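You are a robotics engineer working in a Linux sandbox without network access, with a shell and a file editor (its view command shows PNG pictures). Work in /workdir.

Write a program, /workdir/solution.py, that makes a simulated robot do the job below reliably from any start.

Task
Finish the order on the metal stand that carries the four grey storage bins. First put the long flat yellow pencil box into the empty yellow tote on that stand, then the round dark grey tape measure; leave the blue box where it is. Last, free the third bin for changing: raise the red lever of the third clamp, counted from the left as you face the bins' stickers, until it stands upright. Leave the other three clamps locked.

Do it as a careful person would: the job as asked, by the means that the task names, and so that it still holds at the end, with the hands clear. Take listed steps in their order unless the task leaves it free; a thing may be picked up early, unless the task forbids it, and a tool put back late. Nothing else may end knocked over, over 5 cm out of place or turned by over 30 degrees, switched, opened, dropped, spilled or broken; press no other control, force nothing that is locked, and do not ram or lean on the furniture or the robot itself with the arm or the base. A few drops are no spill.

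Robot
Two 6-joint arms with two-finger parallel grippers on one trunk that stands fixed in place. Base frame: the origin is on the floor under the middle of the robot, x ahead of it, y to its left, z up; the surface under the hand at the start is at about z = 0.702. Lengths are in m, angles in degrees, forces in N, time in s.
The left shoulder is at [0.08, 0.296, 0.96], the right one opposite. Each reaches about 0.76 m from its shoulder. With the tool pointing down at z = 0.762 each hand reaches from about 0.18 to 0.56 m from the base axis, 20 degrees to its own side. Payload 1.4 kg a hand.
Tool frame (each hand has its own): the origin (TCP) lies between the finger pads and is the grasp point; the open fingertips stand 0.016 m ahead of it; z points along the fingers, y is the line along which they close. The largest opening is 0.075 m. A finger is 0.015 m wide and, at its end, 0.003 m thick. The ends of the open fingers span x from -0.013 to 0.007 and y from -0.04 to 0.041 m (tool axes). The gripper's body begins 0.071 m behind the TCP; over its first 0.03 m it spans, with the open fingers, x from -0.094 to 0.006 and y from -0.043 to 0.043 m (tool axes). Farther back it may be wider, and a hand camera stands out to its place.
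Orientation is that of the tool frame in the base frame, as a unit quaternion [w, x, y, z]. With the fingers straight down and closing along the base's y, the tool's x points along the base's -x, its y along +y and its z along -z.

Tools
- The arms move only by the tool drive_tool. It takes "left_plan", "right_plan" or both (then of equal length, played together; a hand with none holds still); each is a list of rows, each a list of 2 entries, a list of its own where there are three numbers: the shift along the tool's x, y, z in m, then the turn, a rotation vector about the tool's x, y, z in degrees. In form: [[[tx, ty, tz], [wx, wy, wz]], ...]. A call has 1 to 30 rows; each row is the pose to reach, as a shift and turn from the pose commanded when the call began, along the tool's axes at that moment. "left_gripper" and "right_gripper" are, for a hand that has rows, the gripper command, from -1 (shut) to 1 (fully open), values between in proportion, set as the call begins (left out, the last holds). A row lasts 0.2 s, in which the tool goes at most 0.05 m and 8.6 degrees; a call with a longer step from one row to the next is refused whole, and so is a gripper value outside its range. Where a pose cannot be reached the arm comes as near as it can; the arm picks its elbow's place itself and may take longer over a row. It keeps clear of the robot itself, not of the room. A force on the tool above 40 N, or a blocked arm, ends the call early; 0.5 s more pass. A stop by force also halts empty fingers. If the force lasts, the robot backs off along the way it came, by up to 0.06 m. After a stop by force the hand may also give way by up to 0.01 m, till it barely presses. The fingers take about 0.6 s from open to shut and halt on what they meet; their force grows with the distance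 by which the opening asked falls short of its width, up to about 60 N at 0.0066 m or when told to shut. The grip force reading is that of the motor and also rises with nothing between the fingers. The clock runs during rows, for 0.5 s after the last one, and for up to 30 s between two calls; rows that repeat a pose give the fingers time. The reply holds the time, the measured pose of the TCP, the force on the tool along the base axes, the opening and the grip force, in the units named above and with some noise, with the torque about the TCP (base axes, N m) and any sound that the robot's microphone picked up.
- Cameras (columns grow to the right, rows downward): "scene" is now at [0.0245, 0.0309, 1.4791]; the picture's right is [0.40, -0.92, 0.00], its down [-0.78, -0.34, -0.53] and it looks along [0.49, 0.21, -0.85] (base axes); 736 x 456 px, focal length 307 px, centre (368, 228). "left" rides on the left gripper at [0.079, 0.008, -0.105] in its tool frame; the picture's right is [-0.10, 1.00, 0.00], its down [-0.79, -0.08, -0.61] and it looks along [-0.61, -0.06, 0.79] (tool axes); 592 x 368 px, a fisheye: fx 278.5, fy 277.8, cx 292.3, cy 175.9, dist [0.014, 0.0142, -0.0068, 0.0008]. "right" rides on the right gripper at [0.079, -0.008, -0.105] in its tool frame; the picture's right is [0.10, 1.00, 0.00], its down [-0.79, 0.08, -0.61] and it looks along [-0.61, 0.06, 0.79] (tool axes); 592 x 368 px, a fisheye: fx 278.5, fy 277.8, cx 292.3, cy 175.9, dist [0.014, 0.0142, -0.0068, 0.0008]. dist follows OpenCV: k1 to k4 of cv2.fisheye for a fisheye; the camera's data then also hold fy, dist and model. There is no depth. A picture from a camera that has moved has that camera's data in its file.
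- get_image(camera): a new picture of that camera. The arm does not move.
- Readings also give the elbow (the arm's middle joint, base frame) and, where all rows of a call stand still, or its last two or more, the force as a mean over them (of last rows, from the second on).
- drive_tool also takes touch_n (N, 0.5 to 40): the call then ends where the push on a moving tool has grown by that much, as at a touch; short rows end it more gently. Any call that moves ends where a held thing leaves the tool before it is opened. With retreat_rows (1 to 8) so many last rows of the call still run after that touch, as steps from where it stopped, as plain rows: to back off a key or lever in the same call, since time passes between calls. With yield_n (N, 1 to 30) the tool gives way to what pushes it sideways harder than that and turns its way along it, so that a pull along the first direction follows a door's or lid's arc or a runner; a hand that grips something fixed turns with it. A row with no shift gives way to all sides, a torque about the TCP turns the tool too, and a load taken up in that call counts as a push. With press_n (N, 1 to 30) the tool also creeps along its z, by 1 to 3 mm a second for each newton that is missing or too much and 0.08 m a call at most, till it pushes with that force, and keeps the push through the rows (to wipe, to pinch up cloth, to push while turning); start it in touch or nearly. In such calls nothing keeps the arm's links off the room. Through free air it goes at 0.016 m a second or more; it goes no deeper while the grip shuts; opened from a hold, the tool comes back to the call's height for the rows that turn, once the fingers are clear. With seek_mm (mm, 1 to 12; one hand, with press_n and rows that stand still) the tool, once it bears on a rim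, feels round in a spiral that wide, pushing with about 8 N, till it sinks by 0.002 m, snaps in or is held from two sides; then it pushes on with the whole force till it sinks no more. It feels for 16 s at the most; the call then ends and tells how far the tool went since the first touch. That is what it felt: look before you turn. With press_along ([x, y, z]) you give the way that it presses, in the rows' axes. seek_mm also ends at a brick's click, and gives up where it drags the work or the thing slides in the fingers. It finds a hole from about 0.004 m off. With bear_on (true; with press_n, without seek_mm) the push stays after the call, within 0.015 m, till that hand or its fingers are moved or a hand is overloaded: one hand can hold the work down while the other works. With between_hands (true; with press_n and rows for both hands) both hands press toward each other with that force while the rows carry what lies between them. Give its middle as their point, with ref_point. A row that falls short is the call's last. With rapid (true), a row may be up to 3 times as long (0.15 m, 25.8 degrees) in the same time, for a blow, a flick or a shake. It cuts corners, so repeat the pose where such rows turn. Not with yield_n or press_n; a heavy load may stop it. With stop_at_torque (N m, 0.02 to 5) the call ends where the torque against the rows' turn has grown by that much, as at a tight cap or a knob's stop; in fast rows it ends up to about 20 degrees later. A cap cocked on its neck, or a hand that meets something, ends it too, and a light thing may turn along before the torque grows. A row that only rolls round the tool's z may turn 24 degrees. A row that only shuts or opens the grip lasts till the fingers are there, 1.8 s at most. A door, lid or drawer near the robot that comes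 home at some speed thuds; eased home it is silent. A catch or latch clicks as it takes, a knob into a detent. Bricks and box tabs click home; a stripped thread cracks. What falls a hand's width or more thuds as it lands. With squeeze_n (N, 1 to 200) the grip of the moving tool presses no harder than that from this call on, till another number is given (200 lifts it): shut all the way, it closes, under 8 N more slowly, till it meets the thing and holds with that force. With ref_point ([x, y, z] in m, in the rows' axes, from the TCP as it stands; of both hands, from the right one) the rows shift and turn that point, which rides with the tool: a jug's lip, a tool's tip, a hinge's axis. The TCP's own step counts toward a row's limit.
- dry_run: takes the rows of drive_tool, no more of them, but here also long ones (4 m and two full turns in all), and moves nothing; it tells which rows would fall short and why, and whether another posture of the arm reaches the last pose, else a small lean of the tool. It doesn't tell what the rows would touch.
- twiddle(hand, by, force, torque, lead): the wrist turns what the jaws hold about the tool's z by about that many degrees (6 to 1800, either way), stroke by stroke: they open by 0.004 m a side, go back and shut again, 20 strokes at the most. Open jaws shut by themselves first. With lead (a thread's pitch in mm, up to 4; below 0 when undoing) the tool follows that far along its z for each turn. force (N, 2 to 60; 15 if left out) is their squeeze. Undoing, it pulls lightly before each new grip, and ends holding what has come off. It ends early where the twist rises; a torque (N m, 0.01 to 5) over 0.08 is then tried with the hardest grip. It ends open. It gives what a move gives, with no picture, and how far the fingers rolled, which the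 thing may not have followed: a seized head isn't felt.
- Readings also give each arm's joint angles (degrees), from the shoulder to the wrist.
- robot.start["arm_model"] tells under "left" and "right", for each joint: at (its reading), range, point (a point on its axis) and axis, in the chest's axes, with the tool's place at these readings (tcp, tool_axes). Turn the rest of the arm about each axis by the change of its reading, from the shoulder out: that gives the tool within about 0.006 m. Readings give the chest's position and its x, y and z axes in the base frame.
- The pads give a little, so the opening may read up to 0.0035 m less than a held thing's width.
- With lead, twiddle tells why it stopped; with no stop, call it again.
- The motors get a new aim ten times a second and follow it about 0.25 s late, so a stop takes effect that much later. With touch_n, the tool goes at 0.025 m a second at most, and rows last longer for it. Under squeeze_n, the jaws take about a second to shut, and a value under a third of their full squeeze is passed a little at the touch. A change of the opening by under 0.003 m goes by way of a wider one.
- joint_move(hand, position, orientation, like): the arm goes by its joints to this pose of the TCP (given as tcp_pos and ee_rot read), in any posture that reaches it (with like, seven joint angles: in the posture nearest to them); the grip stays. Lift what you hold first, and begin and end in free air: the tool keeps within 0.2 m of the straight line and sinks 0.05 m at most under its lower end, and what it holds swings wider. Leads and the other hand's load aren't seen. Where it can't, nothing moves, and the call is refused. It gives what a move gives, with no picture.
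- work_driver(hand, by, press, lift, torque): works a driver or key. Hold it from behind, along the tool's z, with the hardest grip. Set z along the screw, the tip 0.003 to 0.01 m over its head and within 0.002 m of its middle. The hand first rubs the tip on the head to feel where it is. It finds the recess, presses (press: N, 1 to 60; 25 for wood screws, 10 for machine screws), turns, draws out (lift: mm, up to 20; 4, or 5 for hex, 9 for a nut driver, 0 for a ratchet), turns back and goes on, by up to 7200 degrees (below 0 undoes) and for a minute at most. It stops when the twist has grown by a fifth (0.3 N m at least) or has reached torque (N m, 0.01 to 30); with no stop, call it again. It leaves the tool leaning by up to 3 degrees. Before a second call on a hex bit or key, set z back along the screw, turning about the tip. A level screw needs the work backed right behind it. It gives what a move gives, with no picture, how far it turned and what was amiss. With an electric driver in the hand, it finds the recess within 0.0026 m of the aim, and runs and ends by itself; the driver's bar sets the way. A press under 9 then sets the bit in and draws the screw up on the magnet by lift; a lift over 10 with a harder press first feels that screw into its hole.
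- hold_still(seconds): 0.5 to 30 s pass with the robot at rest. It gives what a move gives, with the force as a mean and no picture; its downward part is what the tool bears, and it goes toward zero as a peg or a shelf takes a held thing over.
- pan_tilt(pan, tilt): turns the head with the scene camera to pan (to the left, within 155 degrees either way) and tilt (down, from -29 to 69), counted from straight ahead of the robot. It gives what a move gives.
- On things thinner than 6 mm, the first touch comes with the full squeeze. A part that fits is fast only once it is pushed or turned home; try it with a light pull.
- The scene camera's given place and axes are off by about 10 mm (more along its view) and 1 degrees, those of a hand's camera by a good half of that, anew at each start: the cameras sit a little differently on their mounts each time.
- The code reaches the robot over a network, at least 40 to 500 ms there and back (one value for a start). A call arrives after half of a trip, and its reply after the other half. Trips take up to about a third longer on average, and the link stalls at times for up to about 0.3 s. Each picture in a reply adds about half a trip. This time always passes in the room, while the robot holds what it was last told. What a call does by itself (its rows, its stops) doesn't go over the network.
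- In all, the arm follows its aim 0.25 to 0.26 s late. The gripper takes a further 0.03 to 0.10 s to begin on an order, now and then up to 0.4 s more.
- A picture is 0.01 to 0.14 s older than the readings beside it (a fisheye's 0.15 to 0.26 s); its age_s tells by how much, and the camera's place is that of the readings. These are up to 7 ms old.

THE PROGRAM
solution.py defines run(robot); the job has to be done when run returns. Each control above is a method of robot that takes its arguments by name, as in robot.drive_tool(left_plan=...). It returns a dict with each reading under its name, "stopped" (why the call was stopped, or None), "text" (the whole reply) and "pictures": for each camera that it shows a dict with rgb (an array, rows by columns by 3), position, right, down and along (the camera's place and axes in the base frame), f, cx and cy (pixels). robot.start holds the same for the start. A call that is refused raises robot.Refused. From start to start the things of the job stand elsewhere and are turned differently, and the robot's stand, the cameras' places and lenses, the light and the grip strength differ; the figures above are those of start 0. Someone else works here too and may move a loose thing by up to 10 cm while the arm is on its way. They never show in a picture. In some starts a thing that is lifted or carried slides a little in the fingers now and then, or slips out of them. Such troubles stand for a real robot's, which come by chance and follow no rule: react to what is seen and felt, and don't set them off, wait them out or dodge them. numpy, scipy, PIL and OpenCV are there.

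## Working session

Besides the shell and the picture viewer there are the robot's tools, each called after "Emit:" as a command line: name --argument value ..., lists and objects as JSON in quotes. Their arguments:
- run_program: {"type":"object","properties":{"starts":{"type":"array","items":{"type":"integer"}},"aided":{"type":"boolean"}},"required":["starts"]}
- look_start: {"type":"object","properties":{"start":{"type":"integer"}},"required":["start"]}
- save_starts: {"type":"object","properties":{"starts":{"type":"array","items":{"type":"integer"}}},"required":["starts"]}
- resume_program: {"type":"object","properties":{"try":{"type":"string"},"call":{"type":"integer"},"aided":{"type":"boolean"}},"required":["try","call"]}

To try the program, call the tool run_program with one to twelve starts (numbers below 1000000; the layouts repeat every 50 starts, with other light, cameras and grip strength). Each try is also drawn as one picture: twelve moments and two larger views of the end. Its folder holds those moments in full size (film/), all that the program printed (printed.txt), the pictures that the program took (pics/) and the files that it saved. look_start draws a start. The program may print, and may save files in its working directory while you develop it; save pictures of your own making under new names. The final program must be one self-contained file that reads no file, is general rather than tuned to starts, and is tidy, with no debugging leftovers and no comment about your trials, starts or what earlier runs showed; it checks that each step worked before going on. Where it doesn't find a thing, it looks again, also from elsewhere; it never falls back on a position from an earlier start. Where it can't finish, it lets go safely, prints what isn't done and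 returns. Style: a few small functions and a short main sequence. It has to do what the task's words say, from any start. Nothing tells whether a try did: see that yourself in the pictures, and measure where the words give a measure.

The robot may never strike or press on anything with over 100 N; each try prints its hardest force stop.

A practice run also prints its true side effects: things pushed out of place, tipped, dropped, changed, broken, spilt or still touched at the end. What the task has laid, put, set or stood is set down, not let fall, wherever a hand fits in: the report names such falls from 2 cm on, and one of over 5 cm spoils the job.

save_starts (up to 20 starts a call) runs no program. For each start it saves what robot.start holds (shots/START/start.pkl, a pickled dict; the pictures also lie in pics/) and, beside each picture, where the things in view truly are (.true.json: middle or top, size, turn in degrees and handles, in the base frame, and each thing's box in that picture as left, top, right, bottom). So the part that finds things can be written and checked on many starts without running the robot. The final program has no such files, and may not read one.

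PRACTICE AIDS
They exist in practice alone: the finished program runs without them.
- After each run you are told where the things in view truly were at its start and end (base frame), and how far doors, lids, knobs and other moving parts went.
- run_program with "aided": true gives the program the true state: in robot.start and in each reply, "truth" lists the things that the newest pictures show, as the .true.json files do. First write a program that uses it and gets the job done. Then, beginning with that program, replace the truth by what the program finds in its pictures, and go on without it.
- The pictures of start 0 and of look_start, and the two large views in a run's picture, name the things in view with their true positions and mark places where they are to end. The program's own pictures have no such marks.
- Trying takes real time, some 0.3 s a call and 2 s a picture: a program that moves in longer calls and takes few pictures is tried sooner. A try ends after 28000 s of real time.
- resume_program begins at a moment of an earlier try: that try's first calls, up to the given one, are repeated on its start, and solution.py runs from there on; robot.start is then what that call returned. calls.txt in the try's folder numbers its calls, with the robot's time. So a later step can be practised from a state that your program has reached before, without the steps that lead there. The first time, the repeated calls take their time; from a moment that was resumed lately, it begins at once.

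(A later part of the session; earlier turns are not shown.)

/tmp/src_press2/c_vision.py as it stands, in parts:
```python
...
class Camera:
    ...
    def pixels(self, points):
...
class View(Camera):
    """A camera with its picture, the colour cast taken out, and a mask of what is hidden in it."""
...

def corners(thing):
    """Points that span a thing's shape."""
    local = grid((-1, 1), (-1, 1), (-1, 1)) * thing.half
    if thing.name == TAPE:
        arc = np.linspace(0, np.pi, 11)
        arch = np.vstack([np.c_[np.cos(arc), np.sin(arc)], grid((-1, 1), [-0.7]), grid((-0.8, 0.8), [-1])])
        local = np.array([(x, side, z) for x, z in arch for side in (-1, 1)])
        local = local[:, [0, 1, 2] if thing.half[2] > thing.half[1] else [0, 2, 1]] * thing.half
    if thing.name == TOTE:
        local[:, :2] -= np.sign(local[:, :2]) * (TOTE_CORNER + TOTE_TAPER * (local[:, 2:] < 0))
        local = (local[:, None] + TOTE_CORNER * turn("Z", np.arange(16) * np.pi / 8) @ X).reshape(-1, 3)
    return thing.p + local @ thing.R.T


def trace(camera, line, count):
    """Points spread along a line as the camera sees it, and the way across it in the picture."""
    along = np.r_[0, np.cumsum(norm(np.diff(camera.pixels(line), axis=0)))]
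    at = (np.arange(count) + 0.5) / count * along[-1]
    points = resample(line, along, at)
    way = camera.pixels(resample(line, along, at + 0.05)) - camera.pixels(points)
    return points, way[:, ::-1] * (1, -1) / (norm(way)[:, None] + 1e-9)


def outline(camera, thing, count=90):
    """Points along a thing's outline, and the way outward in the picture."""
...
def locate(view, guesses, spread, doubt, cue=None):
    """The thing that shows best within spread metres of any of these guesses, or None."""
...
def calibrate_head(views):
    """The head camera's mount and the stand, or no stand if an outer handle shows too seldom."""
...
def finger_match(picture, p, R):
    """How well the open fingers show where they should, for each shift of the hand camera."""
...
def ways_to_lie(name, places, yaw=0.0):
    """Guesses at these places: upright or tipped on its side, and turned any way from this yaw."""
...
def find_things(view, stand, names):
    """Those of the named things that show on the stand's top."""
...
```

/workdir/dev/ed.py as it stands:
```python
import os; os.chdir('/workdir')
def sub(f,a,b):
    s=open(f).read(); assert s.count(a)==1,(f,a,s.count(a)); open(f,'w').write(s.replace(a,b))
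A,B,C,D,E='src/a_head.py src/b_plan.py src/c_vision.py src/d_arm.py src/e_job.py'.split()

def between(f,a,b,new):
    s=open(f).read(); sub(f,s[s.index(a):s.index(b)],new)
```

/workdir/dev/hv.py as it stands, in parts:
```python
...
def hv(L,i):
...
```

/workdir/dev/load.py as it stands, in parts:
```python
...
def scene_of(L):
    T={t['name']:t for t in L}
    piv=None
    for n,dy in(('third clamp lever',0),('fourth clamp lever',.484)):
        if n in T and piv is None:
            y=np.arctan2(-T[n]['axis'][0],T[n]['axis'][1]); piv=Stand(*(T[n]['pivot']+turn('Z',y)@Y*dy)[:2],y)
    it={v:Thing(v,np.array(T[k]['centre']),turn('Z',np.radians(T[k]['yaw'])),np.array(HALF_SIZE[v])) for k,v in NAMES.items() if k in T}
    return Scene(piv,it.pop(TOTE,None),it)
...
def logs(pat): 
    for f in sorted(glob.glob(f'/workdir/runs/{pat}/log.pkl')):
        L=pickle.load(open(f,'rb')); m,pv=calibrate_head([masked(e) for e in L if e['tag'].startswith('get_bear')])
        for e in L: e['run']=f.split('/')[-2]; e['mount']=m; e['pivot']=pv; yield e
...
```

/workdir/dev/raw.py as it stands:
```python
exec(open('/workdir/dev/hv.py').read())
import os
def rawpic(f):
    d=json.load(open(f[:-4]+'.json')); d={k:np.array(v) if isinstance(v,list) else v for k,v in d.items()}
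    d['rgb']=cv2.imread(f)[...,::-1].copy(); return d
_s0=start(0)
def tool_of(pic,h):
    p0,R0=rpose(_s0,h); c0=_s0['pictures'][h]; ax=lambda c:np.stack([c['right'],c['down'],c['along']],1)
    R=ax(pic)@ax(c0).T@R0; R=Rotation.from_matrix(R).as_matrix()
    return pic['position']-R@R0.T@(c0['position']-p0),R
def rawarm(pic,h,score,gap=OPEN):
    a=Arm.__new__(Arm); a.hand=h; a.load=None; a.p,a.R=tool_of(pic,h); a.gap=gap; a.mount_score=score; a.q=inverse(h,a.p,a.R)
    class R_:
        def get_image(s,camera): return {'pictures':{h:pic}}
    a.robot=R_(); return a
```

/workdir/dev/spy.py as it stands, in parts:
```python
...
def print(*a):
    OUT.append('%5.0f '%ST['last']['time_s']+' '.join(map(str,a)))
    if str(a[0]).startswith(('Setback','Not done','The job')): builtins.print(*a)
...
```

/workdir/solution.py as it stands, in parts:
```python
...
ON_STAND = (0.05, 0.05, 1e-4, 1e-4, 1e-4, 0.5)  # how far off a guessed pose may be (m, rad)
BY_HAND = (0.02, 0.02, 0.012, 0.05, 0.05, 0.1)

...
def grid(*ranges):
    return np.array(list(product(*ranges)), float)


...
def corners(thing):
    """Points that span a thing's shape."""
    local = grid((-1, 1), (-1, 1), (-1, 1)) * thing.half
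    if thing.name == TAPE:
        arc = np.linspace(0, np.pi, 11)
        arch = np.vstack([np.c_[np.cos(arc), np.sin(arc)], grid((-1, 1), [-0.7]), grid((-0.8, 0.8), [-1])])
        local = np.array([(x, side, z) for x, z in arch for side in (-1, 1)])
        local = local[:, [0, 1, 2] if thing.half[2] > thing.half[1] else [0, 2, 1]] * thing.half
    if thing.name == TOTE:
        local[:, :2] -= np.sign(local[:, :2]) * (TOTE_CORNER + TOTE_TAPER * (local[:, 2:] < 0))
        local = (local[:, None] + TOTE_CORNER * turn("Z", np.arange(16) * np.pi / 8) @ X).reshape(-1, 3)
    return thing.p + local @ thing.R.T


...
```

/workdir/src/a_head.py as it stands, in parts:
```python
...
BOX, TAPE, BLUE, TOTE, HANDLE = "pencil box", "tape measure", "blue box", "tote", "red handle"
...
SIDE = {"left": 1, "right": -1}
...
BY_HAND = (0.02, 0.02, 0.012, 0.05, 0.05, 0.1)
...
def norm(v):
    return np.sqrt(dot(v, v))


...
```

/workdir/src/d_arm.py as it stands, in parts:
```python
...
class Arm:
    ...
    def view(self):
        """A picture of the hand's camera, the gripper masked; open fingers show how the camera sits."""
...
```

```bash
cd /workdir && sed -n 260,330p src/c_vision.py; cat > /tmp/t.py <<'EOF'
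exec(open('/workdir/dev/raw.py').read())
import sys,glob
d='runs/101_start573/pics/'
fs=sorted(glob.glob(d+'*_scene.png'))
m,stand=calibrate_head([View(rawpic(f)) for f in fs[1:7]])
S={}
for h in SIDE:
    pic=rawpic(d+f'000_{h}.png'); S[h]=finger_match(pic,*tool_of(pic,h))
tiles=[]
for f in sorted(glob.glob(d+'*.png')):
    n=int(f.split('/')[-1][:3]); h=f.split('_')[-1][:-4]
    if h=='scene':
        if 160<n<262:
            t=find_things(View(rawpic(f),m),stand,[TOTE,BLUE,TAPE]).get(TAPE)
            if t: thing=t; first=True; print(n,t.p,np.degrees(t.yaw).round(),t.tipped,round(t.share,2))
        continue
    a=rawarm(rawpic(f),h,S[h]); v=a.view()
    if not 165<n<270 or n==194: continue
    seen=locate(v,ways_to_lie(TAPE,[thing.p],thing.yaw),0.045,BY_HAND) if first else locate(v,[seen],0.015,BY_HAND)
    first=False
    print('  ',n,h,seen.p,np.degrees(seen.yaw).round(),seen.tipped,round(seen.share,2),'tool yaw',np.degrees(np.arctan2(a.R[1,0],a.R[0,0])).round())
    im=cv2.resize(cv2.imread(f),None,fx=2,fy=2); im=np.clip(im*1.5,0,255).astype(np.uint8)
    for px in v.pixels(outline(v,seen)[0]): cv2.circle(im,tuple((px*2+.5).round().astype(int)),1,(0,255,0),-1)
    c=(v.pixels(seen.p)*2).astype(int); tiles.append(im[max(c[1]-170,0):max(c[1]-170,0)+340,c[0]-170:c[0]+170])
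cv2.imwrite('/tmp/a.png',np.vstack([np.hstack(tiles[:4]),np.hstack(tiles[4:8])]))
EOF
python /tmp/t.py
```

```text
def ways_to_lie(name, places, yaw=0.0):
    """Guesses at these places: upright or tipped on its side, and turned any way from this yaw."""
    long, wide, high = HALF_SIZE[name]
    ways = [((long, wide, high), twist) for twist in range(-90, 90, 9)]
    if name in (BOX, TAPE):
        ways += [((long, high, wide), twist * (2 if name == TAPE else 1)) for twist in range(-90, 90, 9)]
    return [Thing(name, np.r_[place[:2], TOP + half[2]], turn("Z", yaw + np.radians(twist)), np.array(half))
            for place, (half, twist) in product(places, ways)]


def find_things(view, stand, names):
    """Those of the named things that show on the stand's top."""
    top = view.cover(stand.at(grid((0.01 - PIVOT_TO_EDGE, 0), (-0.65, 0.8), (-PIVOT_HEIGHT, 0.02))))
    clamp = grid((-0.045, 0.1), (-0.022, 0.022), (-PIVOT_HEIGHT, 0.02))
    clamps = np.max([view.cover(stand.at(clamp + number * CLAMP_PITCH * Y)) for number in range(-1, 3)], 0)
    region, things = top & (1 - clamps), {}
    for name in names:
        places = rough_places(view, name, region)[:1 if name == TOTE else 3]
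        thing = locate(view, ways_to_lie(name, places), 0.6 * max(HALF_SIZE[name]) + 0.01, ON_STAND)
        if not thing or name == TAPE and sample(clamps, view.pixels(thing.p[None])).any():
            continue
        things[name] = thing
        region &= 1 - view.cover(corners(thing), 2)
        if name == TOTE:
            view.hidden |= view.cover(corners(thing), 3)
    return things


def find_in_tote(view, scene, names):
    """Those of the named things that a view from above shows on the tote's floor."""
    places = scene.tote.p + grid((-0.035, 0.035), (-0.08, 0, 0.08), [0]) @ scene.tote.R.T
    cues = {BOX: 1.5 * np.log(view.rgb[..., 0] + 5), TAPE: view.cue(TAPE)}
    things = [locate(view, ways_to_lie(name, places), 0.05, BY_HAND, cues[name]) for name in names]
    return {thing.name: thing for thing in things if thing and scene.in_tote(thing.p)}
166 [ 0.542 -0.18   0.718] -119.0 True 0.94
168 [ 0.542 -0.18   0.718] -119.0 True 0.94
   171 right [ 0.543 -0.171  0.712] -121.0 True 0.95 tool yaw -119.0
   175 right [ 0.542 -0.172  0.712] -121.0 True 0.91 tool yaw -121.0
182 [ 0.614 -0.217  0.736] -39.0 False 0.53
200 [ 0.481 -0.028  0.718] -138.0 True 0.98
202 [ 0.481 -0.028  0.718] -137.0 True 0.98
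   206 left [ 0.48  -0.022  0.714] -145.0 True 0.93 tool yaw 44.0
   210 left [ 0.483 -0.02   0.712] -141.0 True 1.02 tool yaw 35.0
228 [ 0.488 -0.024  0.718] -138.0 True 0.98
230 [ 0.488 -0.024  0.718] -138.0 True 0.98
   234 left [ 0.486 -0.018  0.715] -149.0 True 1.07 tool yaw 45.0
   237 left [ 0.49  -0.016  0.713] -143.0 True 1.1 tool yaw 33.0
255 [ 0.496 -0.023  0.718] -139.0 True 1.01
257 [ 0.496 -0.023  0.718] -139.0 True 1.0
   261 left [ 0.493 -0.013  0.709] -126.0 True 0.97 tool yaw 42.0
   264 left [ 0.497 -0.014  0.712] -136.0 True 0.95 tool yaw 55.0
```

View /tmp/a.png

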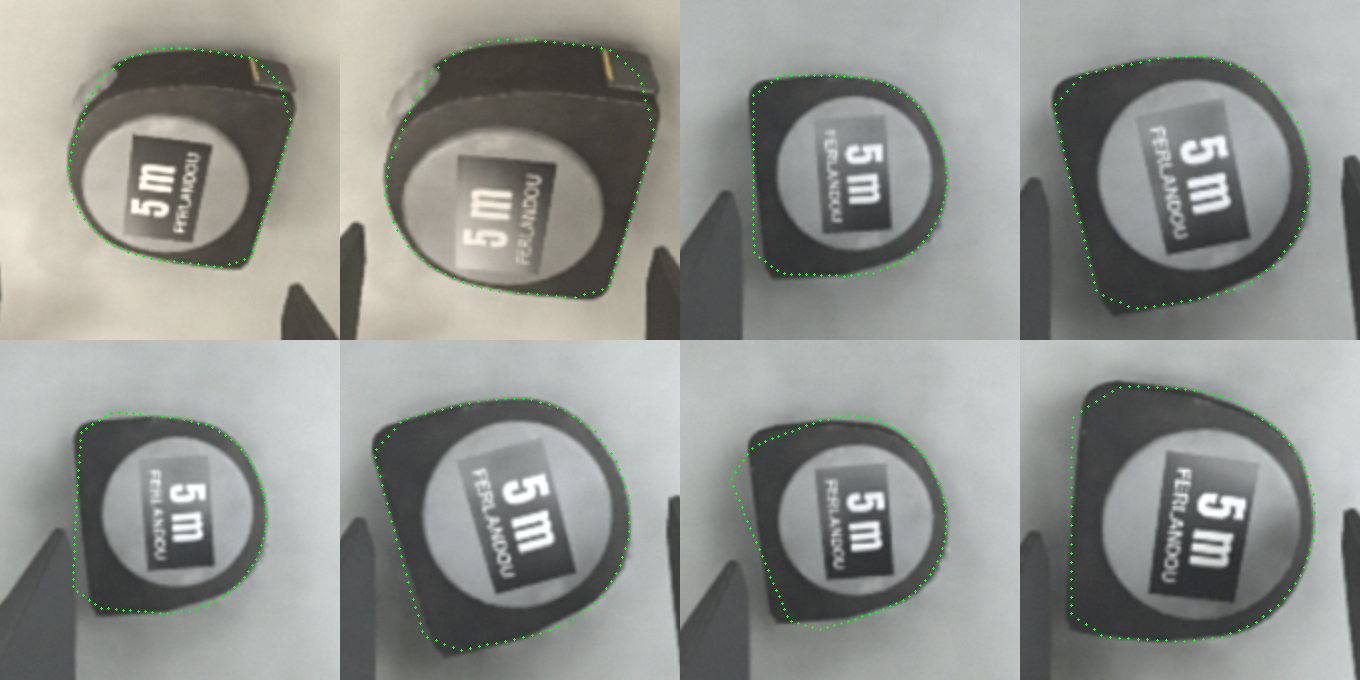

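```bash
cd /workdir && cat dev/regress.py; cat dev/hv.py; ls runs/*/log.pkl | wc -l; nproc
```

```text
exec(open('/workdir/dev/hv.py').read())
from multiprocessing import Pool
def one(d):
    L=list(logs(d)); out=[]; prev=None; lastT=None
    for i,e in enumerate(L):
        S=scene_of(e['T'].values())
        if e['cam']=='scene':
            if not e['tag'].startswith('survey '): continue
            v=View(e['pic'],e['mount'])
            for h in SIDE: arm_of(e['last'],h).hide(v)
            names=[TOTE]+[n for n in (BLUE,BOX,TAPE) if not S.in_tote(S.items[n].p)]
            if len(names)==2: continue
            f=find_things(v,e['pivot'],names)
            for n in names[1:]:
                t=f.get(n); out.append(('head '+n,d,i,t.share if t else 0,norm(t.p-S.items[n].p) if t else 9))
        elif 'look_at' in e['tag']:
            v,a=hv(L,i)
            if norm((v.place-S.tote.p)[:2])>.1: continue
            t=find_in_tote(v,S,[TAPE]).get(TAPE); inn=S.in_tote(S.items[TAPE].p)
            out.append(('look '+str(inn),d,i,t.share if t else 0,norm(t.p-S.items[TAPE].p) if t else 9*inn))
        elif e['tag'].startswith('pick '):
            n=e['tag'][5:]; t=S.items[n]; v,a=hv(L,i)
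            if L[i-1]['tag']!=e['tag']: prev=locate(v,ways_to_lie(n,[t.p],t.yaw),.045,BY_HAND)
            elif prev:
                s=locate(v,[prev],.015,BY_HAND); out.append(('second '+n,d,i,s.share if s else 0,norm(s.p-prev.p) if s else 9))
    return out
ds=[f.split('/')[-2] for f in sorted(glob.glob(f'/workdir/runs/{sys.argv[1]}/log.pkl'))]
with Pool(2) as p: R=sum(p.map(one,ds,1),[])
for k in sorted({r[0] for r in R}):
    r=[x for x in R if x[0]==k]; print(k,len(r),'share',np.percentile([x[3] for x in r],[0,5,50,100]),'err',np.percentile([x[4] for x in r],[50,90,100]))
    for x in sorted(r,key=lambda x:-x[4])[:3]+sorted(r,key=lambda x:x[3])[:2]: print('     ',x[1],x[2],'%.2f %.3f'%x[3:])
exec(open('/workdir/dev/load.py').read())
def hv(L,i):
    e=L[i]; h=e['cam']; a=arm_of(e['last'],h); sc=0
    for x in L[:i+1]:
        if x['cam']==h:
            b=arm_of(x['last'],h)
            if b.gap>OPEN-.002: sc=sc+finger_match(x['pic'],b.p,b.R)
    a.mount_score=sc
    class R_:
        def get_image(s,camera): return {'pictures':{h:e['pic']}}
    a.robot=R_(); return a.view(),a
def draw(v,ts,g=.7):
    im=bgr(v,g)
    for t,c in zip(ts,[(0,255,0),(0,0,255),(255,0,255)]):
        if t is None: continue
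        for p in v.pixels(outline(v,t)[0]): cv2.circle(im,tuple(p.round().astype(int)),1,c,-1)
    return im
130
2
```

```bash
cd /workdir && cat > dev/t51.py <<'EOF'
exec(open('/workdir/dev/hv.py').read())
from multiprocessing import Pool
import os
def one(d):
    L=list(logs(d)); out=[]
    for i,e in enumerate(L):
        if e['cam']!='scene' and e['tag'].startswith('pick ') and i+1<len(L) and L[i+1]['tag']==e['tag']:
            n=e['tag'][5:]; S=scene_of(e['T'].values())
            if n not in S.items: continue
            vs=[hv(L,j)[0] for j in (i,i+1)]
            for v in vs: v.picture=None
            out.append((d,i,n,S.items[n],e['T'][n],vs))
    return out
ds=[f.split('/')[-2] for f in sorted(glob.glob('/workdir/runs/*/log.pkl'))][-75:]
def safe(d):
    try: return one(d)
    except Exception as x: return []
src=open('/workdir/src/c_vision.py').read(); src=src[src.index('def corners'):src.index('def trace')]
variants={'now':(src,.1),'yaw.3':(src,.3),'sharp':(src.replace('[-0.7]','[-0.85]').replace('(-0.8, 0.8)','(-0.9, 0.9)'),.1),'sharp.3':(src.replace('[-0.7]','[-0.85]').replace('(-0.8, 0.8)','(-0.9, 0.9)'),.3)}
def ev(d):
    global BY_HAND
    R=[]
    rng=np.random.default_rng(1)
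    for d,i,n,t,tr,vs in safe(d):
        off=np.radians(rng.uniform(-4.5,4.5))
        for k,(s,y) in variants.items():
            exec(s,globals()); BY_HAND=(0.02,0.02,0.012,0.05,0.05,y)
            a=locate(vs[0],ways_to_lie(n,[t.p],t.yaw+off),.045,BY_HAND); b=a and locate(vs[1],[a],.015,BY_HAND)
            w=lambda x:(np.degrees(x)+90)%180-90
            if b: R.append((n+'*'*int(b.tipped),k,w(a.yaw-b.yaw),w(b.yaw-t.yaw),1000*norm(a.p-b.p),b.share,1000*(b.p[2]-tr['centre'][2])))
            else: R.append((n+' none',k,0,0,0,0,0))
    return R
with Pool(2) as p: R=sum(p.map(ev,ds,1),[])
for key in sorted({r[:2] for r in R}):
    A=np.array([r[2:] for r in R if r[:2]==key]); print(key,len(A),'1-2 yaw rms %.1f max %.1f'%(np.sqrt((A[:,0]**2).mean()),abs(A[:,0]).max()),'true yaw rms %.1f'%np.sqrt((A[:,1]**2).mean()),'dp %.1f'%A[:,2].mean(),'share %.2f min %.2f'%(A[:,3].mean(),A[:,3].min()),'dz %.1f'%A[:,4].mean())
EOF
time python dev/t51.py
```

```text
('pencil box', 'now') 68 1-2 yaw rms 0.4 max 1.5 true yaw rms 1.9 dp 3.6 share 0.74 min 0.65 dz 1.3
('pencil box', 'sharp') 68 1-2 yaw rms 0.4 max 1.5 true yaw rms 1.9 dp 3.6 share 0.74 min 0.65 dz 1.3
('pencil box', 'sharp.3') 68 1-2 yaw rms 0.3 max 1.3 true yaw rms 1.9 dp 3.8 share 0.74 min 0.65 dz 1.3
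('pencil box', 'yaw.3') 68 1-2 yaw rms 0.3 max 1.3 true yaw rms 1.9 dp 3.8 share 0.74 min 0.65 dz 1.3
('tape measure', 'now') 72 1-2 yaw rms 2.3 max 12.1 true yaw rms 2.6 dp 3.7 share 0.75 min 0.50 dz 1.0
('tape measure', 'sharp') 72 1-2 yaw rms 1.9 max 8.2 true yaw rms 2.7 dp 3.7 share 0.76 min 0.51 dz 0.8
('tape measure', 'sharp.3') 72 1-2 yaw rms 2.0 max 11.0 true yaw rms 2.4 dp 3.4 share 0.76 min 0.53 dz 0.8
('tape measure', 'yaw.3') 72 1-2 yaw rms 2.1 max 12.6 true yaw rms 2.3 dp 3.5 share 0.75 min 0.53 dz 1.0
('tape measure none', 'now') 1 1-2 yaw rms 0.0 max 0.0 true yaw rms 0.0 dp 0.0 share 0.00 min 0.00 dz 0.0
('tape measure none', 'sharp') 1 1-2 yaw rms 0.0 max 0.0 true yaw rms 0.0 dp 0.0 share 0.00 min 0.00 dz 0.0
('tape measure none', 'sharp.3') 1 1-2 yaw rms 0.0 max 0.0 true yaw rms 0.0 dp 0.0 share 0.00 min 0.00 dz 0.0
('tape measure none', 'yaw.3') 1 1-2 yaw rms 0.0 max 0.0 true yaw rms 0.0 dp 0.0 share 0.00 min 0.00 dz 0.0
('tape measure*', 'now') 9 1-2 yaw rms 0.6 max 1.4 true yaw rms 1.9 dp 2.7 share 0.89 min 0.72 dz -2.2
('tape measure*', 'sharp') 9 1-2 yaw rms 0.7 max 1.4 true yaw rms 1.8 dp 2.4 share 0.93 min 0.80 dz -2.3
('tape measure*', 'sharp.3') 9 1-2 yaw rms 0.3 max 0.7 true yaw rms 1.9 dp 2.5 share 0.93 min 0.80 dz -2.3
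('tape measure*', 'yaw.3') 9 1-2 yaw rms 0.6 max 1.1 true yaw rms 2.0 dp 2.7 share 0.89 min 0.72 dz -2.2
real	7m15.619s
user	13m47.055s
sys	0m17.002s
```

```bash
cd /workdir && python - <<'EOF'
exec(open('/workdir/dev/ed.py').read())
sub(C,"grid((-1, 1), [-0.7]), grid((-0.8, 0.8), [-1])","grid((-1, 1), [-0.85]), grid((-0.9, 0.9), [-1])")
sub(A,"BY_HAND = (0.02, 0.02, 0.012, 0.05, 0.05, 0.1)","BY_HAND = (0.02, 0.02, 0.012, 0.05, 0.05, 0.2)")
EOF
cat src/[a-e]_*.py > solution.py; head -5 dev/load.py; python /tmp/t.py
```

```text
import json,pickle,sys,time,glob
for f in sorted(glob.glob('/workdir/src/[a-e]_*.py')): exec(compile(open(f).read(),f,'exec'))
np.set_printoptions(precision=3,suppress=True,linewidth=170)
NAMES={'pencil box':BOX,'tape measure':TAPE,'stationery box':BLUE,'spare tote':TOTE}
def scene_of(L):
166 [ 0.542 -0.181  0.718] -119.0 True 0.95
168 [ 0.542 -0.181  0.718] -119.0 True 0.96
   171 right [ 0.542 -0.171  0.712] -121.0 True 1.01 tool yaw -119.0
   175 right [ 0.542 -0.172  0.712] -121.0 True 0.97 tool yaw -121.0
182 [ 0.616 -0.218  0.735] -39.0 False 0.53
200 [ 0.481 -0.028  0.718] -139.0 True 1.03
202 [ 0.481 -0.028  0.718] -139.0 True 1.02
   206 left [ 0.48  -0.022  0.712] -140.0 True 0.9 tool yaw 44.0
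   210 left [ 0.483 -0.02   0.712] -140.0 True 1.0 tool yaw 35.0
228 [ 0.488 -0.025  0.718] -140.0 True 1.0
230 [ 0.488 -0.025  0.718] -140.0 True 1.01
   234 left [ 0.487 -0.019  0.712] -141.0 True 1.1 tool yaw 45.0
   237 left [ 0.49  -0.017  0.712] -140.0 True 1.1 tool yaw 33.0
255 [ 0.496 -0.024  0.718] -141.0 True 1.04
257 [ 0.496 -0.024  0.718] -141.0 True 1.03
   261 left [ 0.492 -0.015  0.707] -142.0 True 0.97 tool yaw 42.0
   264 left [ 0.497 -0.014  0.712] -140.0 True 1.01 tool yaw 55.0
```

Emit:
run_program --starts '[576,577,578,579,580,581,582,583,584,585,586,587]'

```text
start 576: the program ran to its end; ended at 351 s after 218 calls; force stops 0; side effects: none; picture: runs/102_start576/film.png
truly, at the start (base frame, m): pencil box middle [0.608, -0.222, 0.714], turned 156.0 degrees; spare tote middle [0.594, 0.139, 0.822], turned 35.0 degrees; tape measure middle [0.466, -0.153, 0.735], turned -64.0 degrees; third clamp lever middle [0.69, -0.122, 0.743], turned to -0.0 degrees (shut 0.0, open 100.0); stationery box middle [0.52, -0.38, 0.724], turned -90.0 degrees; second clamp lever middle [0.69, 0.354, 0.743], turned to -0.0 degrees (shut 0.0, open 100.0); fourth clamp lever middle [0.69, -0.606, 0.743], turned to -0.0 degrees (shut 0.0, open 100.0)
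truly, at the end (base frame, m): pencil box middle [0.597, 0.124, 0.718], turned -43.0 degrees; spare tote middle [0.594, 0.139, 0.822], turned 35.0 degrees; tape measure middle [0.575, 0.247, 0.739], turned -104.0 degrees; third clamp lever middle [0.773, -0.122, 0.788], turned to 99.1 degrees (shut 0.0, open 100.0)
truly, parts that move: third clamp lever turns from 0 (shut) to 100 (open) degrees: -0 at the start, -0 to 99.1 on the way, 99.1 at the end; second clamp lever turns from 0 (shut) to 100 (open) degrees: -0 at the start, -0 to -0 on the way, -0 at the end; fourth clamp lever turns from 0 (shut) to 100 (open) degrees: -0 at the start, -0 to -0 on the way, -0 at the end; third clamp tip slides from 0 (shut) to 5 (open) mm: 2 at the start, -0 to 2 on the way, -0 at the end; third clamp plunger slides from -1 (shut) to 24 (open) mm: 0.4 at the start, 0.4 to 21.7 on the way, 21.7 at the end; fourth clamp plunger slides from -1 (shut) to 24 (open) mm: 0.4 at the start, 0.4 to 0.4 on the way, 0.4 at the end; fourth clamp tip slides from 0 (shut) to 5 (open) mm: 2 at the start, 2 to 2 on the way, 2 at the end
The job is done.

start 577: the program ran to its end; ended at 336 s after 221 calls; force stops 0; side effects: none; picture: runs/102_start577/film.png
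truly, at the start (base frame, m): pencil box middle [0.564, -0.139, 0.714], turned -98.0 degrees; spare tote middle [0.514, 0.206, 0.822], turned -180.0 degrees; tape measure middle [0.454, -0.074, 0.735], turned 19.0 degrees; third clamp lever middle [0.69, -0.072, 0.743], turned to -0.0 degrees (shut 0.0, open 100.0); stationery box middle [0.52, -0.332, 0.724], turned -90.0 degrees; fourth clamp lever middle [0.69, -0.556, 0.743], turned to -0.0 degrees (shut 0.0, open 100.0)
truly, at the end (base frame, m): pencil box middle [0.491, 0.194, 0.718], turned -75.0 degrees; spare tote middle [0.514, 0.206, 0.822], turned -180.0 degrees; tape measure middle [0.54, 0.282, 0.739], turned -121.0 degrees; third clamp lever middle [0.773, -0.072, 0.787], turned to 99.2 degrees (shut 0.0, open 100.0)
truly, parts that move: third clamp lever turns from 0 (shut) to 100 (open) degrees: -0 at the start, -0 to 99.2 on the way, 99.2 at the end; fourth clamp lever turns from 0 (shut) to 100 (open) degrees: -0 at the start, -0 to -0 on the way, -0 at the end; third clamp tip slides from 0 (shut) to 5 (open) mm: 2 at the start, -0 to 2 on the way, -0 at the end; fourth clamp plunger slides from -1 (shut) to 24 (open) mm: 0.4 at the start, 0.4 to 0.4 on the way, 0.4 at the end; fourth clamp tip slides from 0 (shut) to 5 (open) mm: 2 at the start, 2 to 2 on the way, 2 at the end; third clamp plunger slides from -1 (shut) to 24 (open) mm: 0.4 at the start, 0.4 to 21.8 on the way, 21.8 at the end
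The job is done.

start 578: the program ran to its end; ended at 179 s after 114 calls; force stops 0; side effects: none; picture: runs/102_start578/film.png
truly, at the start (base frame, m): pencil box middle [0.498, -0.281, 0.714], turned 24.0 degrees; spare tote middle [0.47, 0.05, 0.822], turned -98.0 degrees; tape measure middle [0.504, -0.166, 0.735], turned -133.0 degrees; third clamp lever middle [0.59, -0.122, 0.743], turned to -0.0 degrees (shut 0.0, open 100.0); stationery box middle [0.383, -0.42, 0.724], turned -90.0 degrees; second clamp lever middle [0.59, 0.354, 0.743], turned to -0.0 degrees (shut 0.0, open 100.0); second clamp plunger middle [0.697, 0.354, 0.73], slid to 0.0004 (shut -0.001, open 0.024); third clamp plunger middle [0.697, -0.122, 0.73], slid to 0.0004 (shut -0.001, open 0.024); second clamp tip middle [0.741, 0.354, 0.73], slid to 0.002 (shut 0.0, open 0.005); fourth clamp lever middle [0.59, -0.606, 0.743], turned to -0.0 degrees (shut 0.0, open 100.0); third clamp tip middle [0.741, -0.122, 0.73], slid to 0.002 (shut 0.0, open 0.005)
truly, at the end (base frame, m): pencil box middle [0.489, 0.056, 0.718], turned -25.0 degrees; spare tote middle [0.47, 0.05, 0.822], turned -98.0 degrees; tape measure middle [0.455, 0.006, 0.739], turned 140.0 degrees; third clamp lever middle [0.673, -0.122, 0.787], turned to 99.3 degrees (shut 0.0, open 100.0); stationery box middle [0.383, -0.42, 0.724], turned -90.0 degrees
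truly, parts that move: third clamp lever turns from 0 (shut) to 100 (open) degrees: -0 at the start, -0 to 99.3 on the way, 99.3 at the end; second clamp lever turns from 0 (shut) to 100 (open) degrees: -0 at the start, -0 to -0 on the way, -0 at the end; second clamp plunger slides from -1 (shut) to 24 (open) mm: 0.4 at the start, 0.4 to 0.4 on the way, 0.4 at the end; third clamp plunger slides from -1 (shut) to 24 (open) mm: 0.4 at the start, 0.4 to 21.8 on the way, 21.8 at the end; second clamp tip slides from 0 (shut) to 5 (open) mm: 2 at the start, 2 to 2 on the way, 2 at the end; fourth clamp lever turns from 0 (shut) to 100 (open) degrees: -0 at the start, -0 to -0 on the way, -0 at the end; third clamp tip slides from 0 (shut) to 5 (open) mm: 2 at the start, -0 to 2 on the way, -0 at the end; fourth clamp plunger slides from -1 (shut) to 24 (open) mm: 0.4 at the start, 0.4 to 0.4 on the way, 0.4 at the end
The job is done.

start 579: the program ran to its end; ended at 310 s after 192 calls; force stops 0; side effects: none; picture: runs/102_start579/film.png
truly, at the start (base frame, m): pencil box middle [0.323, -0.323, 0.714], turned 96.0 degrees; spare tote middle [0.487, 0.222, 0.822], turned 35.0 degrees; tape measure middle [0.497, -0.23, 0.735], turned 74.0 degrees; third clamp lever middle [0.59, -0.072, 0.743], turned to -0.0 degrees (shut 0.0, open 100.0); stationery box middle [0.42, -0.422, 0.724], turned -90.0 degrees; fourth clamp lever middle [0.59, -0.556, 0.743], turned to -0.0 degrees (shut 0.0, open 100.0); third clamp plunger middle [0.697, -0.072, 0.73], slid to 0.0004 (shut -0.001, open 0.024); fourth clamp plunger middle [0.697, -0.556, 0.73], slid to 0.0004 (shut -0.001, open 0.024); third clamp tip middle [0.741, -0.072, 0.73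], slid to 0.002 (shut 0.0, open 0.005)
truly, at the end (base frame, m): pencil box middle [0.483, 0.192, 0.718], turned 139.0 degrees; spare tote middle [0.487, 0.222, 0.822], turned 35.0 degrees; tape measure middle [0.469, 0.299, 0.739], turned 94.0 degrees; third clamp lever middle [0.673, -0.072, 0.788], turned to 99.1 degrees (shut 0.0, open 100.0); stationery box middle [0.42, -0.422, 0.724], turned -90.0 degrees
truly, parts that move: third clamp lever turns from 0 (shut) to 100 (open) degrees: -0 at the start, -0 to 99.1 on the way, 99.1 at the end; fourth clamp lever turns from 0 (shut) to 100 (open) degrees: -0 at the start, -0 to -0 on the way, -0 at the end; third clamp plunger slides from -1 (shut) to 24 (open) mm: 0.4 at the start, 0.4 to 21.7 on the way, 21.7 at the end; fourth clamp plunger slides from -1 (shut) to 24 (open) mm: 0.4 at the start, 0.4 to 0.4 on the way, 0.4 at the end; third clamp tip slides from 0 (shut) to 5 (open) mm: 2 at the start, -0 to 2 on the way, -0 at the end; fourth clamp tip slides from 0 (shut) to 5 (open) mm: 2 at the start, 2 to 2 on the way, 2 at the end
The job is done.

start 580: the program ran to its end; ended at 599 s after 253 calls; force stops 0; side effects: none; picture: runs/102_start580/film.png
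truly, at the start (base frame, m): pencil box middle [0.544, -0.195, 0.714], turned 163.0 degrees; spare tote middle [0.609, 0.27, 0.822], turned 161.0 degrees; tape measure middle [0.5, -0.084, 0.735], turned 12.0 degrees; third clamp lever middle [0.69, -0.022, 0.743], turned to -0.0 degrees (shut 0.0, open 100.0); stationery box middle [0.479, -0.32, 0.724], turned -90.0 degrees; fourth clamp lever middle [0.69, -0.506, 0.743], turned to -0.0 degrees (shut 0.0, open 100.0)
truly, at the end (base frame, m): pencil box middle [0.607, 0.29, 0.718], turned -141.0 degrees; spare tote middle [0.609, 0.27, 0.822], turned 161.0 degrees; tape measure middle [0.603, 0.366, 0.739], turned 70.0 degrees; third clamp lever middle [0.773, -0.022, 0.787], turned to 99.2 degrees (shut 0.0, open 100.0)
truly, parts that move: third clamp lever turns from 0 (shut) to 100 (open) degrees: -0 at the start, -0 to 99.2 on the way, 99.2 at the end; fourth clamp lever turns from 0 (shut) to 100 (open) degrees: -0 at the start, -0 to -0 on the way, -0 at the end; second clamp plunger slides from -1 (shut) to 24 (open) mm: 0.4 at the start, 0.4 to 0.4 on the way, 0.4 at the end; second clamp tip slides from 0 (shut) to 5 (open) mm: 2 at the start, 2 to 2 on the way, 2 at the end; fourth clamp plunger slides from -1 (shut) to 24 (open) mm: 0.4 at the start, 0.4 to 0.4 on the way, 0.4 at the end; third clamp plunger slides from -1 (shut) to 24 (open) mm: 0.4 at the start, 0.4 to 21.7 on the way, 21.7 at the end; third clamp tip slides from 0 (shut) to 5 (open) mm: 2 at the start, -0 to 2 on the way, -0 at the end; fourth clamp tip slides from 0 (shut) to 5 (open) mm: 2 at the start, 2 to 2 on the way, 2 at the end
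Setback: the pencil box slipped out of the fingers
Setback: the pencil box slipped out of the fingers
The job is done.

start 581: the program ran to its end; ended at 235 s after 154 calls; force stops 0; side effects: none; picture: runs/102_start581/film.png
truly, at the start (base frame, m): pencil box middle [0.437, -0.193, 0.714], turned -50.0 degrees; spare tote middle [0.522, 0.168, 0.822], turned -13.0 degrees; tape measure middle [0.601, -0.115, 0.735], turned 28.0 degrees; stationery box middle [0.52, -0.353, 0.724], turned -90.0 degrees; fourth clamp lever middle [0.69, -0.506, 0.743], turned to -0.0 degrees (shut 0.0, open 100.0); second clamp lever middle [0.69, 0.454, 0.743], turned to -0.0 degrees (shut 0.0, open 100.0)
truly, at the end (base frame, m): pencil box middle [0.524, 0.153, 0.718], turned -85.0 degrees; spare tote middle [0.522, 0.168, 0.822], turned -13.0 degrees; tape measure middle [0.464, 0.08, 0.739], turned -100.0 degrees; third clamp lever middle [0.773, -0.022, 0.788], turned to 99.1 degrees (shut 0.0, open 100.0)
truly, parts that move: fourth clamp lever turns from 0 (shut) to 100 (open) degrees: -0 at the start, -0 to -0 on the way, -0 at the end; second clamp lever turns from 0 (shut) to 100 (open) degrees: -0 at the start, -0 to -0 on the way, -0 at the end; third clamp lever turns from 0 (shut) to 100 (open) degrees: -0 at the start, -0 to 99.1 on the way, 99.1 at the end; second clamp tip slides from 0 (shut) to 5 (open) mm: 2 at the start, 2 to 2 on the way, 2 at the end; third clamp tip slides from 0 (shut) to 5 (open) mm: 2 at the start, -0 to 2 on the way, -0 at the end; third clamp plunger slides from -1 (shut) to 24 (open) mm: 0.4 at the start, 0.4 to 21.7 on the way, 21.7 at the end; fourth clamp plunger slides from -1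 (shut) to 24 (open) mm: 0.4 at the start, 0.4 to 0.4 on the way, 0.4 at the end; fourth clamp tip slides from 0 (shut) to 5 (open) mm: 2 at the start, 2 to 2 on the way, 2 at the end
The job is done.

start 582: the program ran to its end; ended at 228 s after 142 calls; force stops 1, the hardest at 40 N; side effects: none; picture: runs/102_start582/film.png
truly, at the start (base frame, m): pencil box middle [0.485, -0.278, 0.714], turned 2.0 degrees; spare tote middle [0.502, 0.142, 0.822], turned 116.0 degrees; tape measure middle [0.418, -0.186, 0.735], turned 141.0 degrees; third clamp lever middle [0.64, -0.072, 0.743], turned to -0.0 degrees (shut 0.0, open 100.0); stationery box middle [0.47, -0.409, 0.724], turned -90.0 degrees; second clamp lever middle [0.64, 0.404, 0.743], turned to -0.0 degrees (shut 0.0, open 100.0); fourth clamp lever middle [0.64, -0.556, 0.743], turned to -0.0 degrees (shut 0.0, open 100.0); third clamp plunger middle [0.747, -0.072, 0.73], slid to 0.0004 (shut -0.001, open 0.024)
truly, at the end (base frame, m): pencil box middle [0.432, 0.098, 0.718], turned -67.0 degrees; spare tote middle [0.502, 0.142, 0.822], turned 116.0 degrees; tape measure middle [0.539, 0.177, 0.739], turned -150.0 degrees; third clamp lever middle [0.723, -0.072, 0.788], turned to 99.1 degrees (shut 0.0, open 100.0)
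truly, parts that move: third clamp lever turns from 0 (shut) to 100 (open) degrees: -0 at the start, -0 to 99.1 on the way, 99.1 at the end; second clamp lever turns from 0 (shut) to 100 (open) degrees: -0 at the start, -0 to -0 on the way, -0 at the end; fourth clamp lever turns from 0 (shut) to 100 (open) degrees: -0 at the start, -0 to -0 on the way, -0 at the end; third clamp plunger slides from -1 (shut) to 24 (open) mm: 0.4 at the start, 0.4 to 21.7 on the way, 21.7 at the end; third clamp tip slides from 0 (shut) to 5 (open) mm: 2 at the start, -0 to 2 on the way, -0 at the end; fourth clamp plunger slides from -1 (shut) to 24 (open) mm: 0.4 at the start, 0.4 to 0.4 on the way, 0.4 at the end; fourth clamp tip slides from 0 (shut) to 5 (open) mm: 2 at the start, 2 to 2 on the way, 2 at the end
Setback: stopped in row 1 (right hand): the force on the tool passed its limit at 40 N (the readings are from after the stop); the commanded pose is now the measured one
The job is done.

start 583: the program ran to its end; ended at 191 s after 113 calls; force stops 0; side effects: none; picture: runs/102_start583/film.png
truly, at the start (base frame, m): pencil box middle [0.455, -0.167, 0.714], turned -47.0 degrees; spare tote middle [0.488, 0.163, 0.822], turned 96.0 degrees; tape measure middle [0.493, -0.03, 0.735], turned 34.0 degrees; third clamp lever middle [0.64, -0.022, 0.743], turned to -0.0 degrees (shut 0.0, open 100.0); stationery box middle [0.545, -0.32, 0.724], turned -90.0 degrees; fourth clamp lever middle [0.64, -0.506, 0.743], turned to -0.0 degrees (shut 0.0, open 100.0)
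truly, at the end (base frame, m): pencil box middle [0.513, 0.177, 0.718], turned -6.0 degrees; spare tote middle [0.488, 0.163, 0.822], turned 96.0 degrees; tape measure middle [0.41, 0.107, 0.739], turned -142.0 degrees; third clamp lever middle [0.723, -0.022, 0.787], turned to 99.2 degrees (shut 0.0, open 100.0)
truly, parts that move: third clamp lever turns from 0 (shut) to 100 (open) degrees: -0 at the start, -0 to 99.2 on the way, 99.2 at the end; fourth clamp lever turns from 0 (shut) to 100 (open) degrees: -0 at the start, -0 to -0 on the way, -0 at the end; second clamp lever turns from 0 (shut) to 100 (open) degrees: -0 at the start, -0 to -0 on the way, -0 at the end; second clamp plunger slides from -1 (shut) to 24 (open) mm: 0.4 at the start, 0.4 to 0.4 on the way, 0.4 at the end; second clamp tip slides from 0 (shut) to 5 (open) mm: 2 at the start, 2 to 2 on the way, 2 at the end; third clamp plunger slides from -1 (shut) to 24 (open) mm: 0.4 at the start, 0.4 to 21.8 on the way, 21.8 at the end; third clamp tip slides from 0 (shut) to 5 (open) mm: 2 at the start, -0 to 2 on the way, -0 at the end; fourth clamp plunger slides from -1 (shut) to 24 (open) mm: 0.4 at the start, 0.4 to 0.4 on the way, 0.4 at the end
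The job is done.

start 584: the program ran to its end; ended at 362 s after 224 calls; force stops 0; side effects: none; picture: runs/102_start584/film.png
truly, at the start (base frame, m): pencil box middle [0.423, -0.204, 0.714], turned -171.0 degrees; spare tote middle [0.581, 0.099, 0.822], turned 177.0 degrees; tape measure middle [0.379, -0.116, 0.735], turned 155.0 degrees; third clamp lever middle [0.64, -0.122, 0.743], turned to -0.0 degrees (shut 0.0, open 100.0); stationery box middle [0.47, -0.357, 0.724], turned -90.0 degrees; second clamp lever middle [0.64, 0.354, 0.743], turned to -0.0 degrees (shut 0.0, open 100.0); fourth clamp lever middle [0.64, -0.606, 0.743], turned to -0.0 degrees (shut 0.0, open 100.0)
truly, at the end (base frame, m): pencil box middle [0.589, 0.107, 0.718], turned 119.0 degrees; spare tote middle [0.581, 0.099, 0.822], turned 177.0 degrees; tape measure middle [0.548, 0.032, 0.739], turned -89.0 degrees; third clamp lever middle [0.723, -0.122, 0.787], turned to 99.2 degrees (shut 0.0, open 100.0)
truly, parts that move: third clamp lever turns from 0 (shut) to 100 (open) degrees: -0 at the start, -0 to 99.2 on the way, 99.2 at the end; second clamp lever turns from 0 (shut) to 100 (open) degrees: -0 at the start, -0 to -0 on the way, -0 at the end; fourth clamp lever turns from 0 (shut) to 100 (open) degrees: -0 at the start, -0 to -0 on the way, -0 at the end; third clamp plunger slides from -1 (shut) to 24 (open) mm: 0.4 at the start, 0.4 to 21.8 on the way, 21.8 at the end; third clamp tip slides from 0 (shut) to 5 (open) mm: 2 at the start, -0 to 2 on the way, -0 at the end; fourth clamp plunger slides from -1 (shut) to 24 (open) mm: 0.4 at the start, 0.4 to 0.4 on the way, 0.4 at the end; fourth clamp tip slides from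 0 (shut) to 5 (open) mm: 2 at the start, 2 to 2 on the way, 2 at the end
The job is done.

start 585: the program ran to its end; ended at 402 s after 215 calls; force stops 0; side effects: none; picture: runs/102_start585/film.png
truly, at the start (base frame, m): pencil box middle [0.599, -0.062, 0.714], turned 179.0 degrees; spare tote middle [0.617, 0.15, 0.822], turned 96.0 degrees; tape measure middle [0.488, -0.138, 0.735], turned 167.0 degrees; third clamp lever middle [0.69, -0.022, 0.743], turned to -0.0 degrees (shut 0.0, open 100.0); stationery box middle [0.52, -0.267, 0.724], turned -90.0 degrees; fourth clamp lever middle [0.69, -0.506, 0.743], turned to -0.0 degrees (shut 0.0, open 100.0); second clamp lever middle [0.69, 0.454, 0.743], turned to -0.0 degrees (shut 0.0, open 100.0)
truly, at the end (base frame, m): pencil box middle [0.631, 0.17, 0.718], turned 169.0 degrees; spare tote middle [0.617, 0.15, 0.822], turned 96.0 degrees; tape measure middle [0.597, 0.102, 0.739], turned 134.0 degrees; third clamp lever middle [0.773, -0.022, 0.787], turned to 99.2 degrees (shut 0.0, open 100.0)
truly, parts that move: third clamp lever turns from 0 (shut) to 100 (open) degrees: -0 at the start, -0 to 99.2 on the way, 99.2 at the end; fourth clamp lever turns from 0 (shut) to 100 (open) degrees: -0 at the start, -0 to -0 on the way, -0 at the end; second clamp lever turns from 0 (shut) to 100 (open) degrees: -0 at the start, -0 to -0 on the way, -0 at the end; third clamp plunger slides from -1 (shut) to 24 (open) mm: 0.4 at the start, 0.4 to 21.7 on the way, 21.7 at the end; third clamp tip slides from 0 (shut) to 5 (open) mm: 2 at the start, -0 to 2 on the way, -0 at the end; fourth clamp plunger slides from -1 (shut) to 24 (open) mm: 0.4 at the start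, 0.4 to 0.4 on the way, 0.4 at the end; fourth clamp tip slides from 0 (shut) to 5 (open) mm: 2 at the start, 2 to 2 on the way, 2 at the end; second clamp plunger slides from -1 (shut) to 24 (open) mm: 0.4 at the start, 0.4 to 0.4 on the way, 0.4 at the end
The job is done.

start 586: the program ran to its end; ended at 295 s after 186 calls; force stops 0; side effects: none; picture: runs/102_start586/film.png
truly, at the start (base frame, m): pencil box middle [0.538, -0.145, 0.714], turned 170.0 degrees; spare tote middle [0.56, 0.177, 0.822], turned 81.0 degrees; tape measure middle [0.488, -0.026, 0.735], turned -108.0 degrees; third clamp lever middle [0.69, -0.022, 0.743], turned to -0.0 degrees (shut 0.0, open 100.0); stationery box middle [0.52, -0.274, 0.724], turned -90.0 degrees; second clamp lever middle [0.69, 0.454, 0.743], turned to -0.0 degrees (shut 0.0, open 100.0); fourth clamp lever middle [0.69, -0.506, 0.743], turned to -0.0 degrees (shut 0.0, open 100.0)
truly, at the end (base frame, m): pencil box middle [0.568, 0.16, 0.718], turned -177.0 degrees; spare tote middle [0.56, 0.177, 0.822], turned 81.0 degrees; tape measure middle [0.461, 0.234, 0.739], turned -58.0 degrees; third clamp lever middle [0.774, -0.022, 0.787], turned to 100.0 degrees (shut 0.0, open 100.0)
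truly, parts that move: third clamp lever turns from 0 (shut) to 100 (open) degrees: -0 at the start, -0 to 100 on the way, 100 at the end; second clamp lever turns from 0 (shut) to 100 (open) degrees: -0 at the start, -0 to -0 on the way, -0 at the end; fourth clamp lever turns from 0 (shut) to 100 (open) degrees: -0 at the start, -0 to -0 on the way, -0 at the end; third clamp tip slides from 0 (shut) to 5 (open) mm: 2 at the start, -0 to 2 on the way, -0 at the end; fourth clamp plunger slides from -1 (shut) to 24 (open) mm: 0.4 at the start, 0.4 to 0.4 on the way, 0.4 at the end; second clamp tip slides from 0 (shut) to 5 (open) mm: 2 at the start, 2 to 2 on the way, 2 at the end; third clamp plunger slides from -1 (shut) to 24 (open) mm: 0.4 at the start, 0.4 to 22.1 on the way, 22.1 at the end; fourth clamp tip slides from 0 (shut) to 5 (open) mm: 2 at the start, 2 to 2 on the way, 2 at the end
Setback: the pencil box slipped out of the fingers
The job is done.

start 587: the program ran to its end; ended at 188 s after 116 calls; force stops 0; side effects: none; picture: runs/102_start587/film.png
truly, at the start (base frame, m): pencil box middle [0.549, -0.258, 0.714], turned -7.0 degrees; spare tote middle [0.486, 0.161, 0.822], turned 99.0 degrees; tape measure middle [0.414, -0.073, 0.735], turned 164.0 degrees; third clamp lever middle [0.64, -0.122, 0.743], turned to -0.0 degrees (shut 0.0, open 100.0); stationery box middle [0.407, -0.42, 0.724], turned -90.0 degrees; second clamp lever middle [0.64, 0.354, 0.743], turned to -0.0 degrees (shut 0.0, open 100.0); second clamp plunger middle [0.747, 0.354, 0.73], slid to 0.0004 (shut -0.001, open 0.024); second clamp tip middle [0.791, 0.354, 0.73], slid to 0.002 (shut 0.0, open 0.005); fourth clamp lever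 middle [0.64, -0.606, 0.743], turned to -0.0 degrees (shut 0.0, open 100.0); third clamp plunger middle [0.747, -0.122, 0.73], slid to 0.0004 (shut -0.001, open 0.024)
truly, at the end (base frame, m): pencil box middle [0.481, 0.163, 0.718], turned 39.0 degrees; spare tote middle [0.486, 0.161, 0.822], turned 99.0 degrees; tape measure middle [0.563, 0.145, 0.739], turned -170.0 degrees; third clamp lever middle [0.723, -0.122, 0.787], turned to 99.2 degrees (shut 0.0, open 100.0); stationery box middle [0.407, -0.42, 0.724], turned -90.0 degrees
truly, parts that move: third clamp lever turns from 0 (shut) to 100 (open) degrees: -0 at the start, -0 to 99.2 on the way, 99.2 at the end; second clamp lever turns from 0 (shut) to 100 (open) degrees: -0 at the start, -0 to -0 on the way, -0 at the end; second clamp plunger slides from -1 (shut) to 24 (open) mm: 0.4 at the start, 0.4 to 0.4 on the way, 0.4 at the end; second clamp tip slides from 0 (shut) to 5 (open) mm: 2 at the start, 2 to 2 on the way, 2 at the end; fourth clamp lever turns from 0 (shut) to 100 (open) degrees: -0 at the start, -0 to -0 on the way, -0 at the end; third clamp plunger slides from -1 (shut) to 24 (open) mm: 0.4 at the start, 0.4 to 21.8 on the way, 21.8 at the end; third clamp tip slides from 0 (shut) to 5 (open) mm: 2 at the start, -0 to 2 on the way, -0 at the end; fourth clamp plunger slides from -1 (shut) to 24 (open) mm: 0.4 at the start, 0.4 to 0.4 on the way, 0.4 at the end
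The job is done.
```

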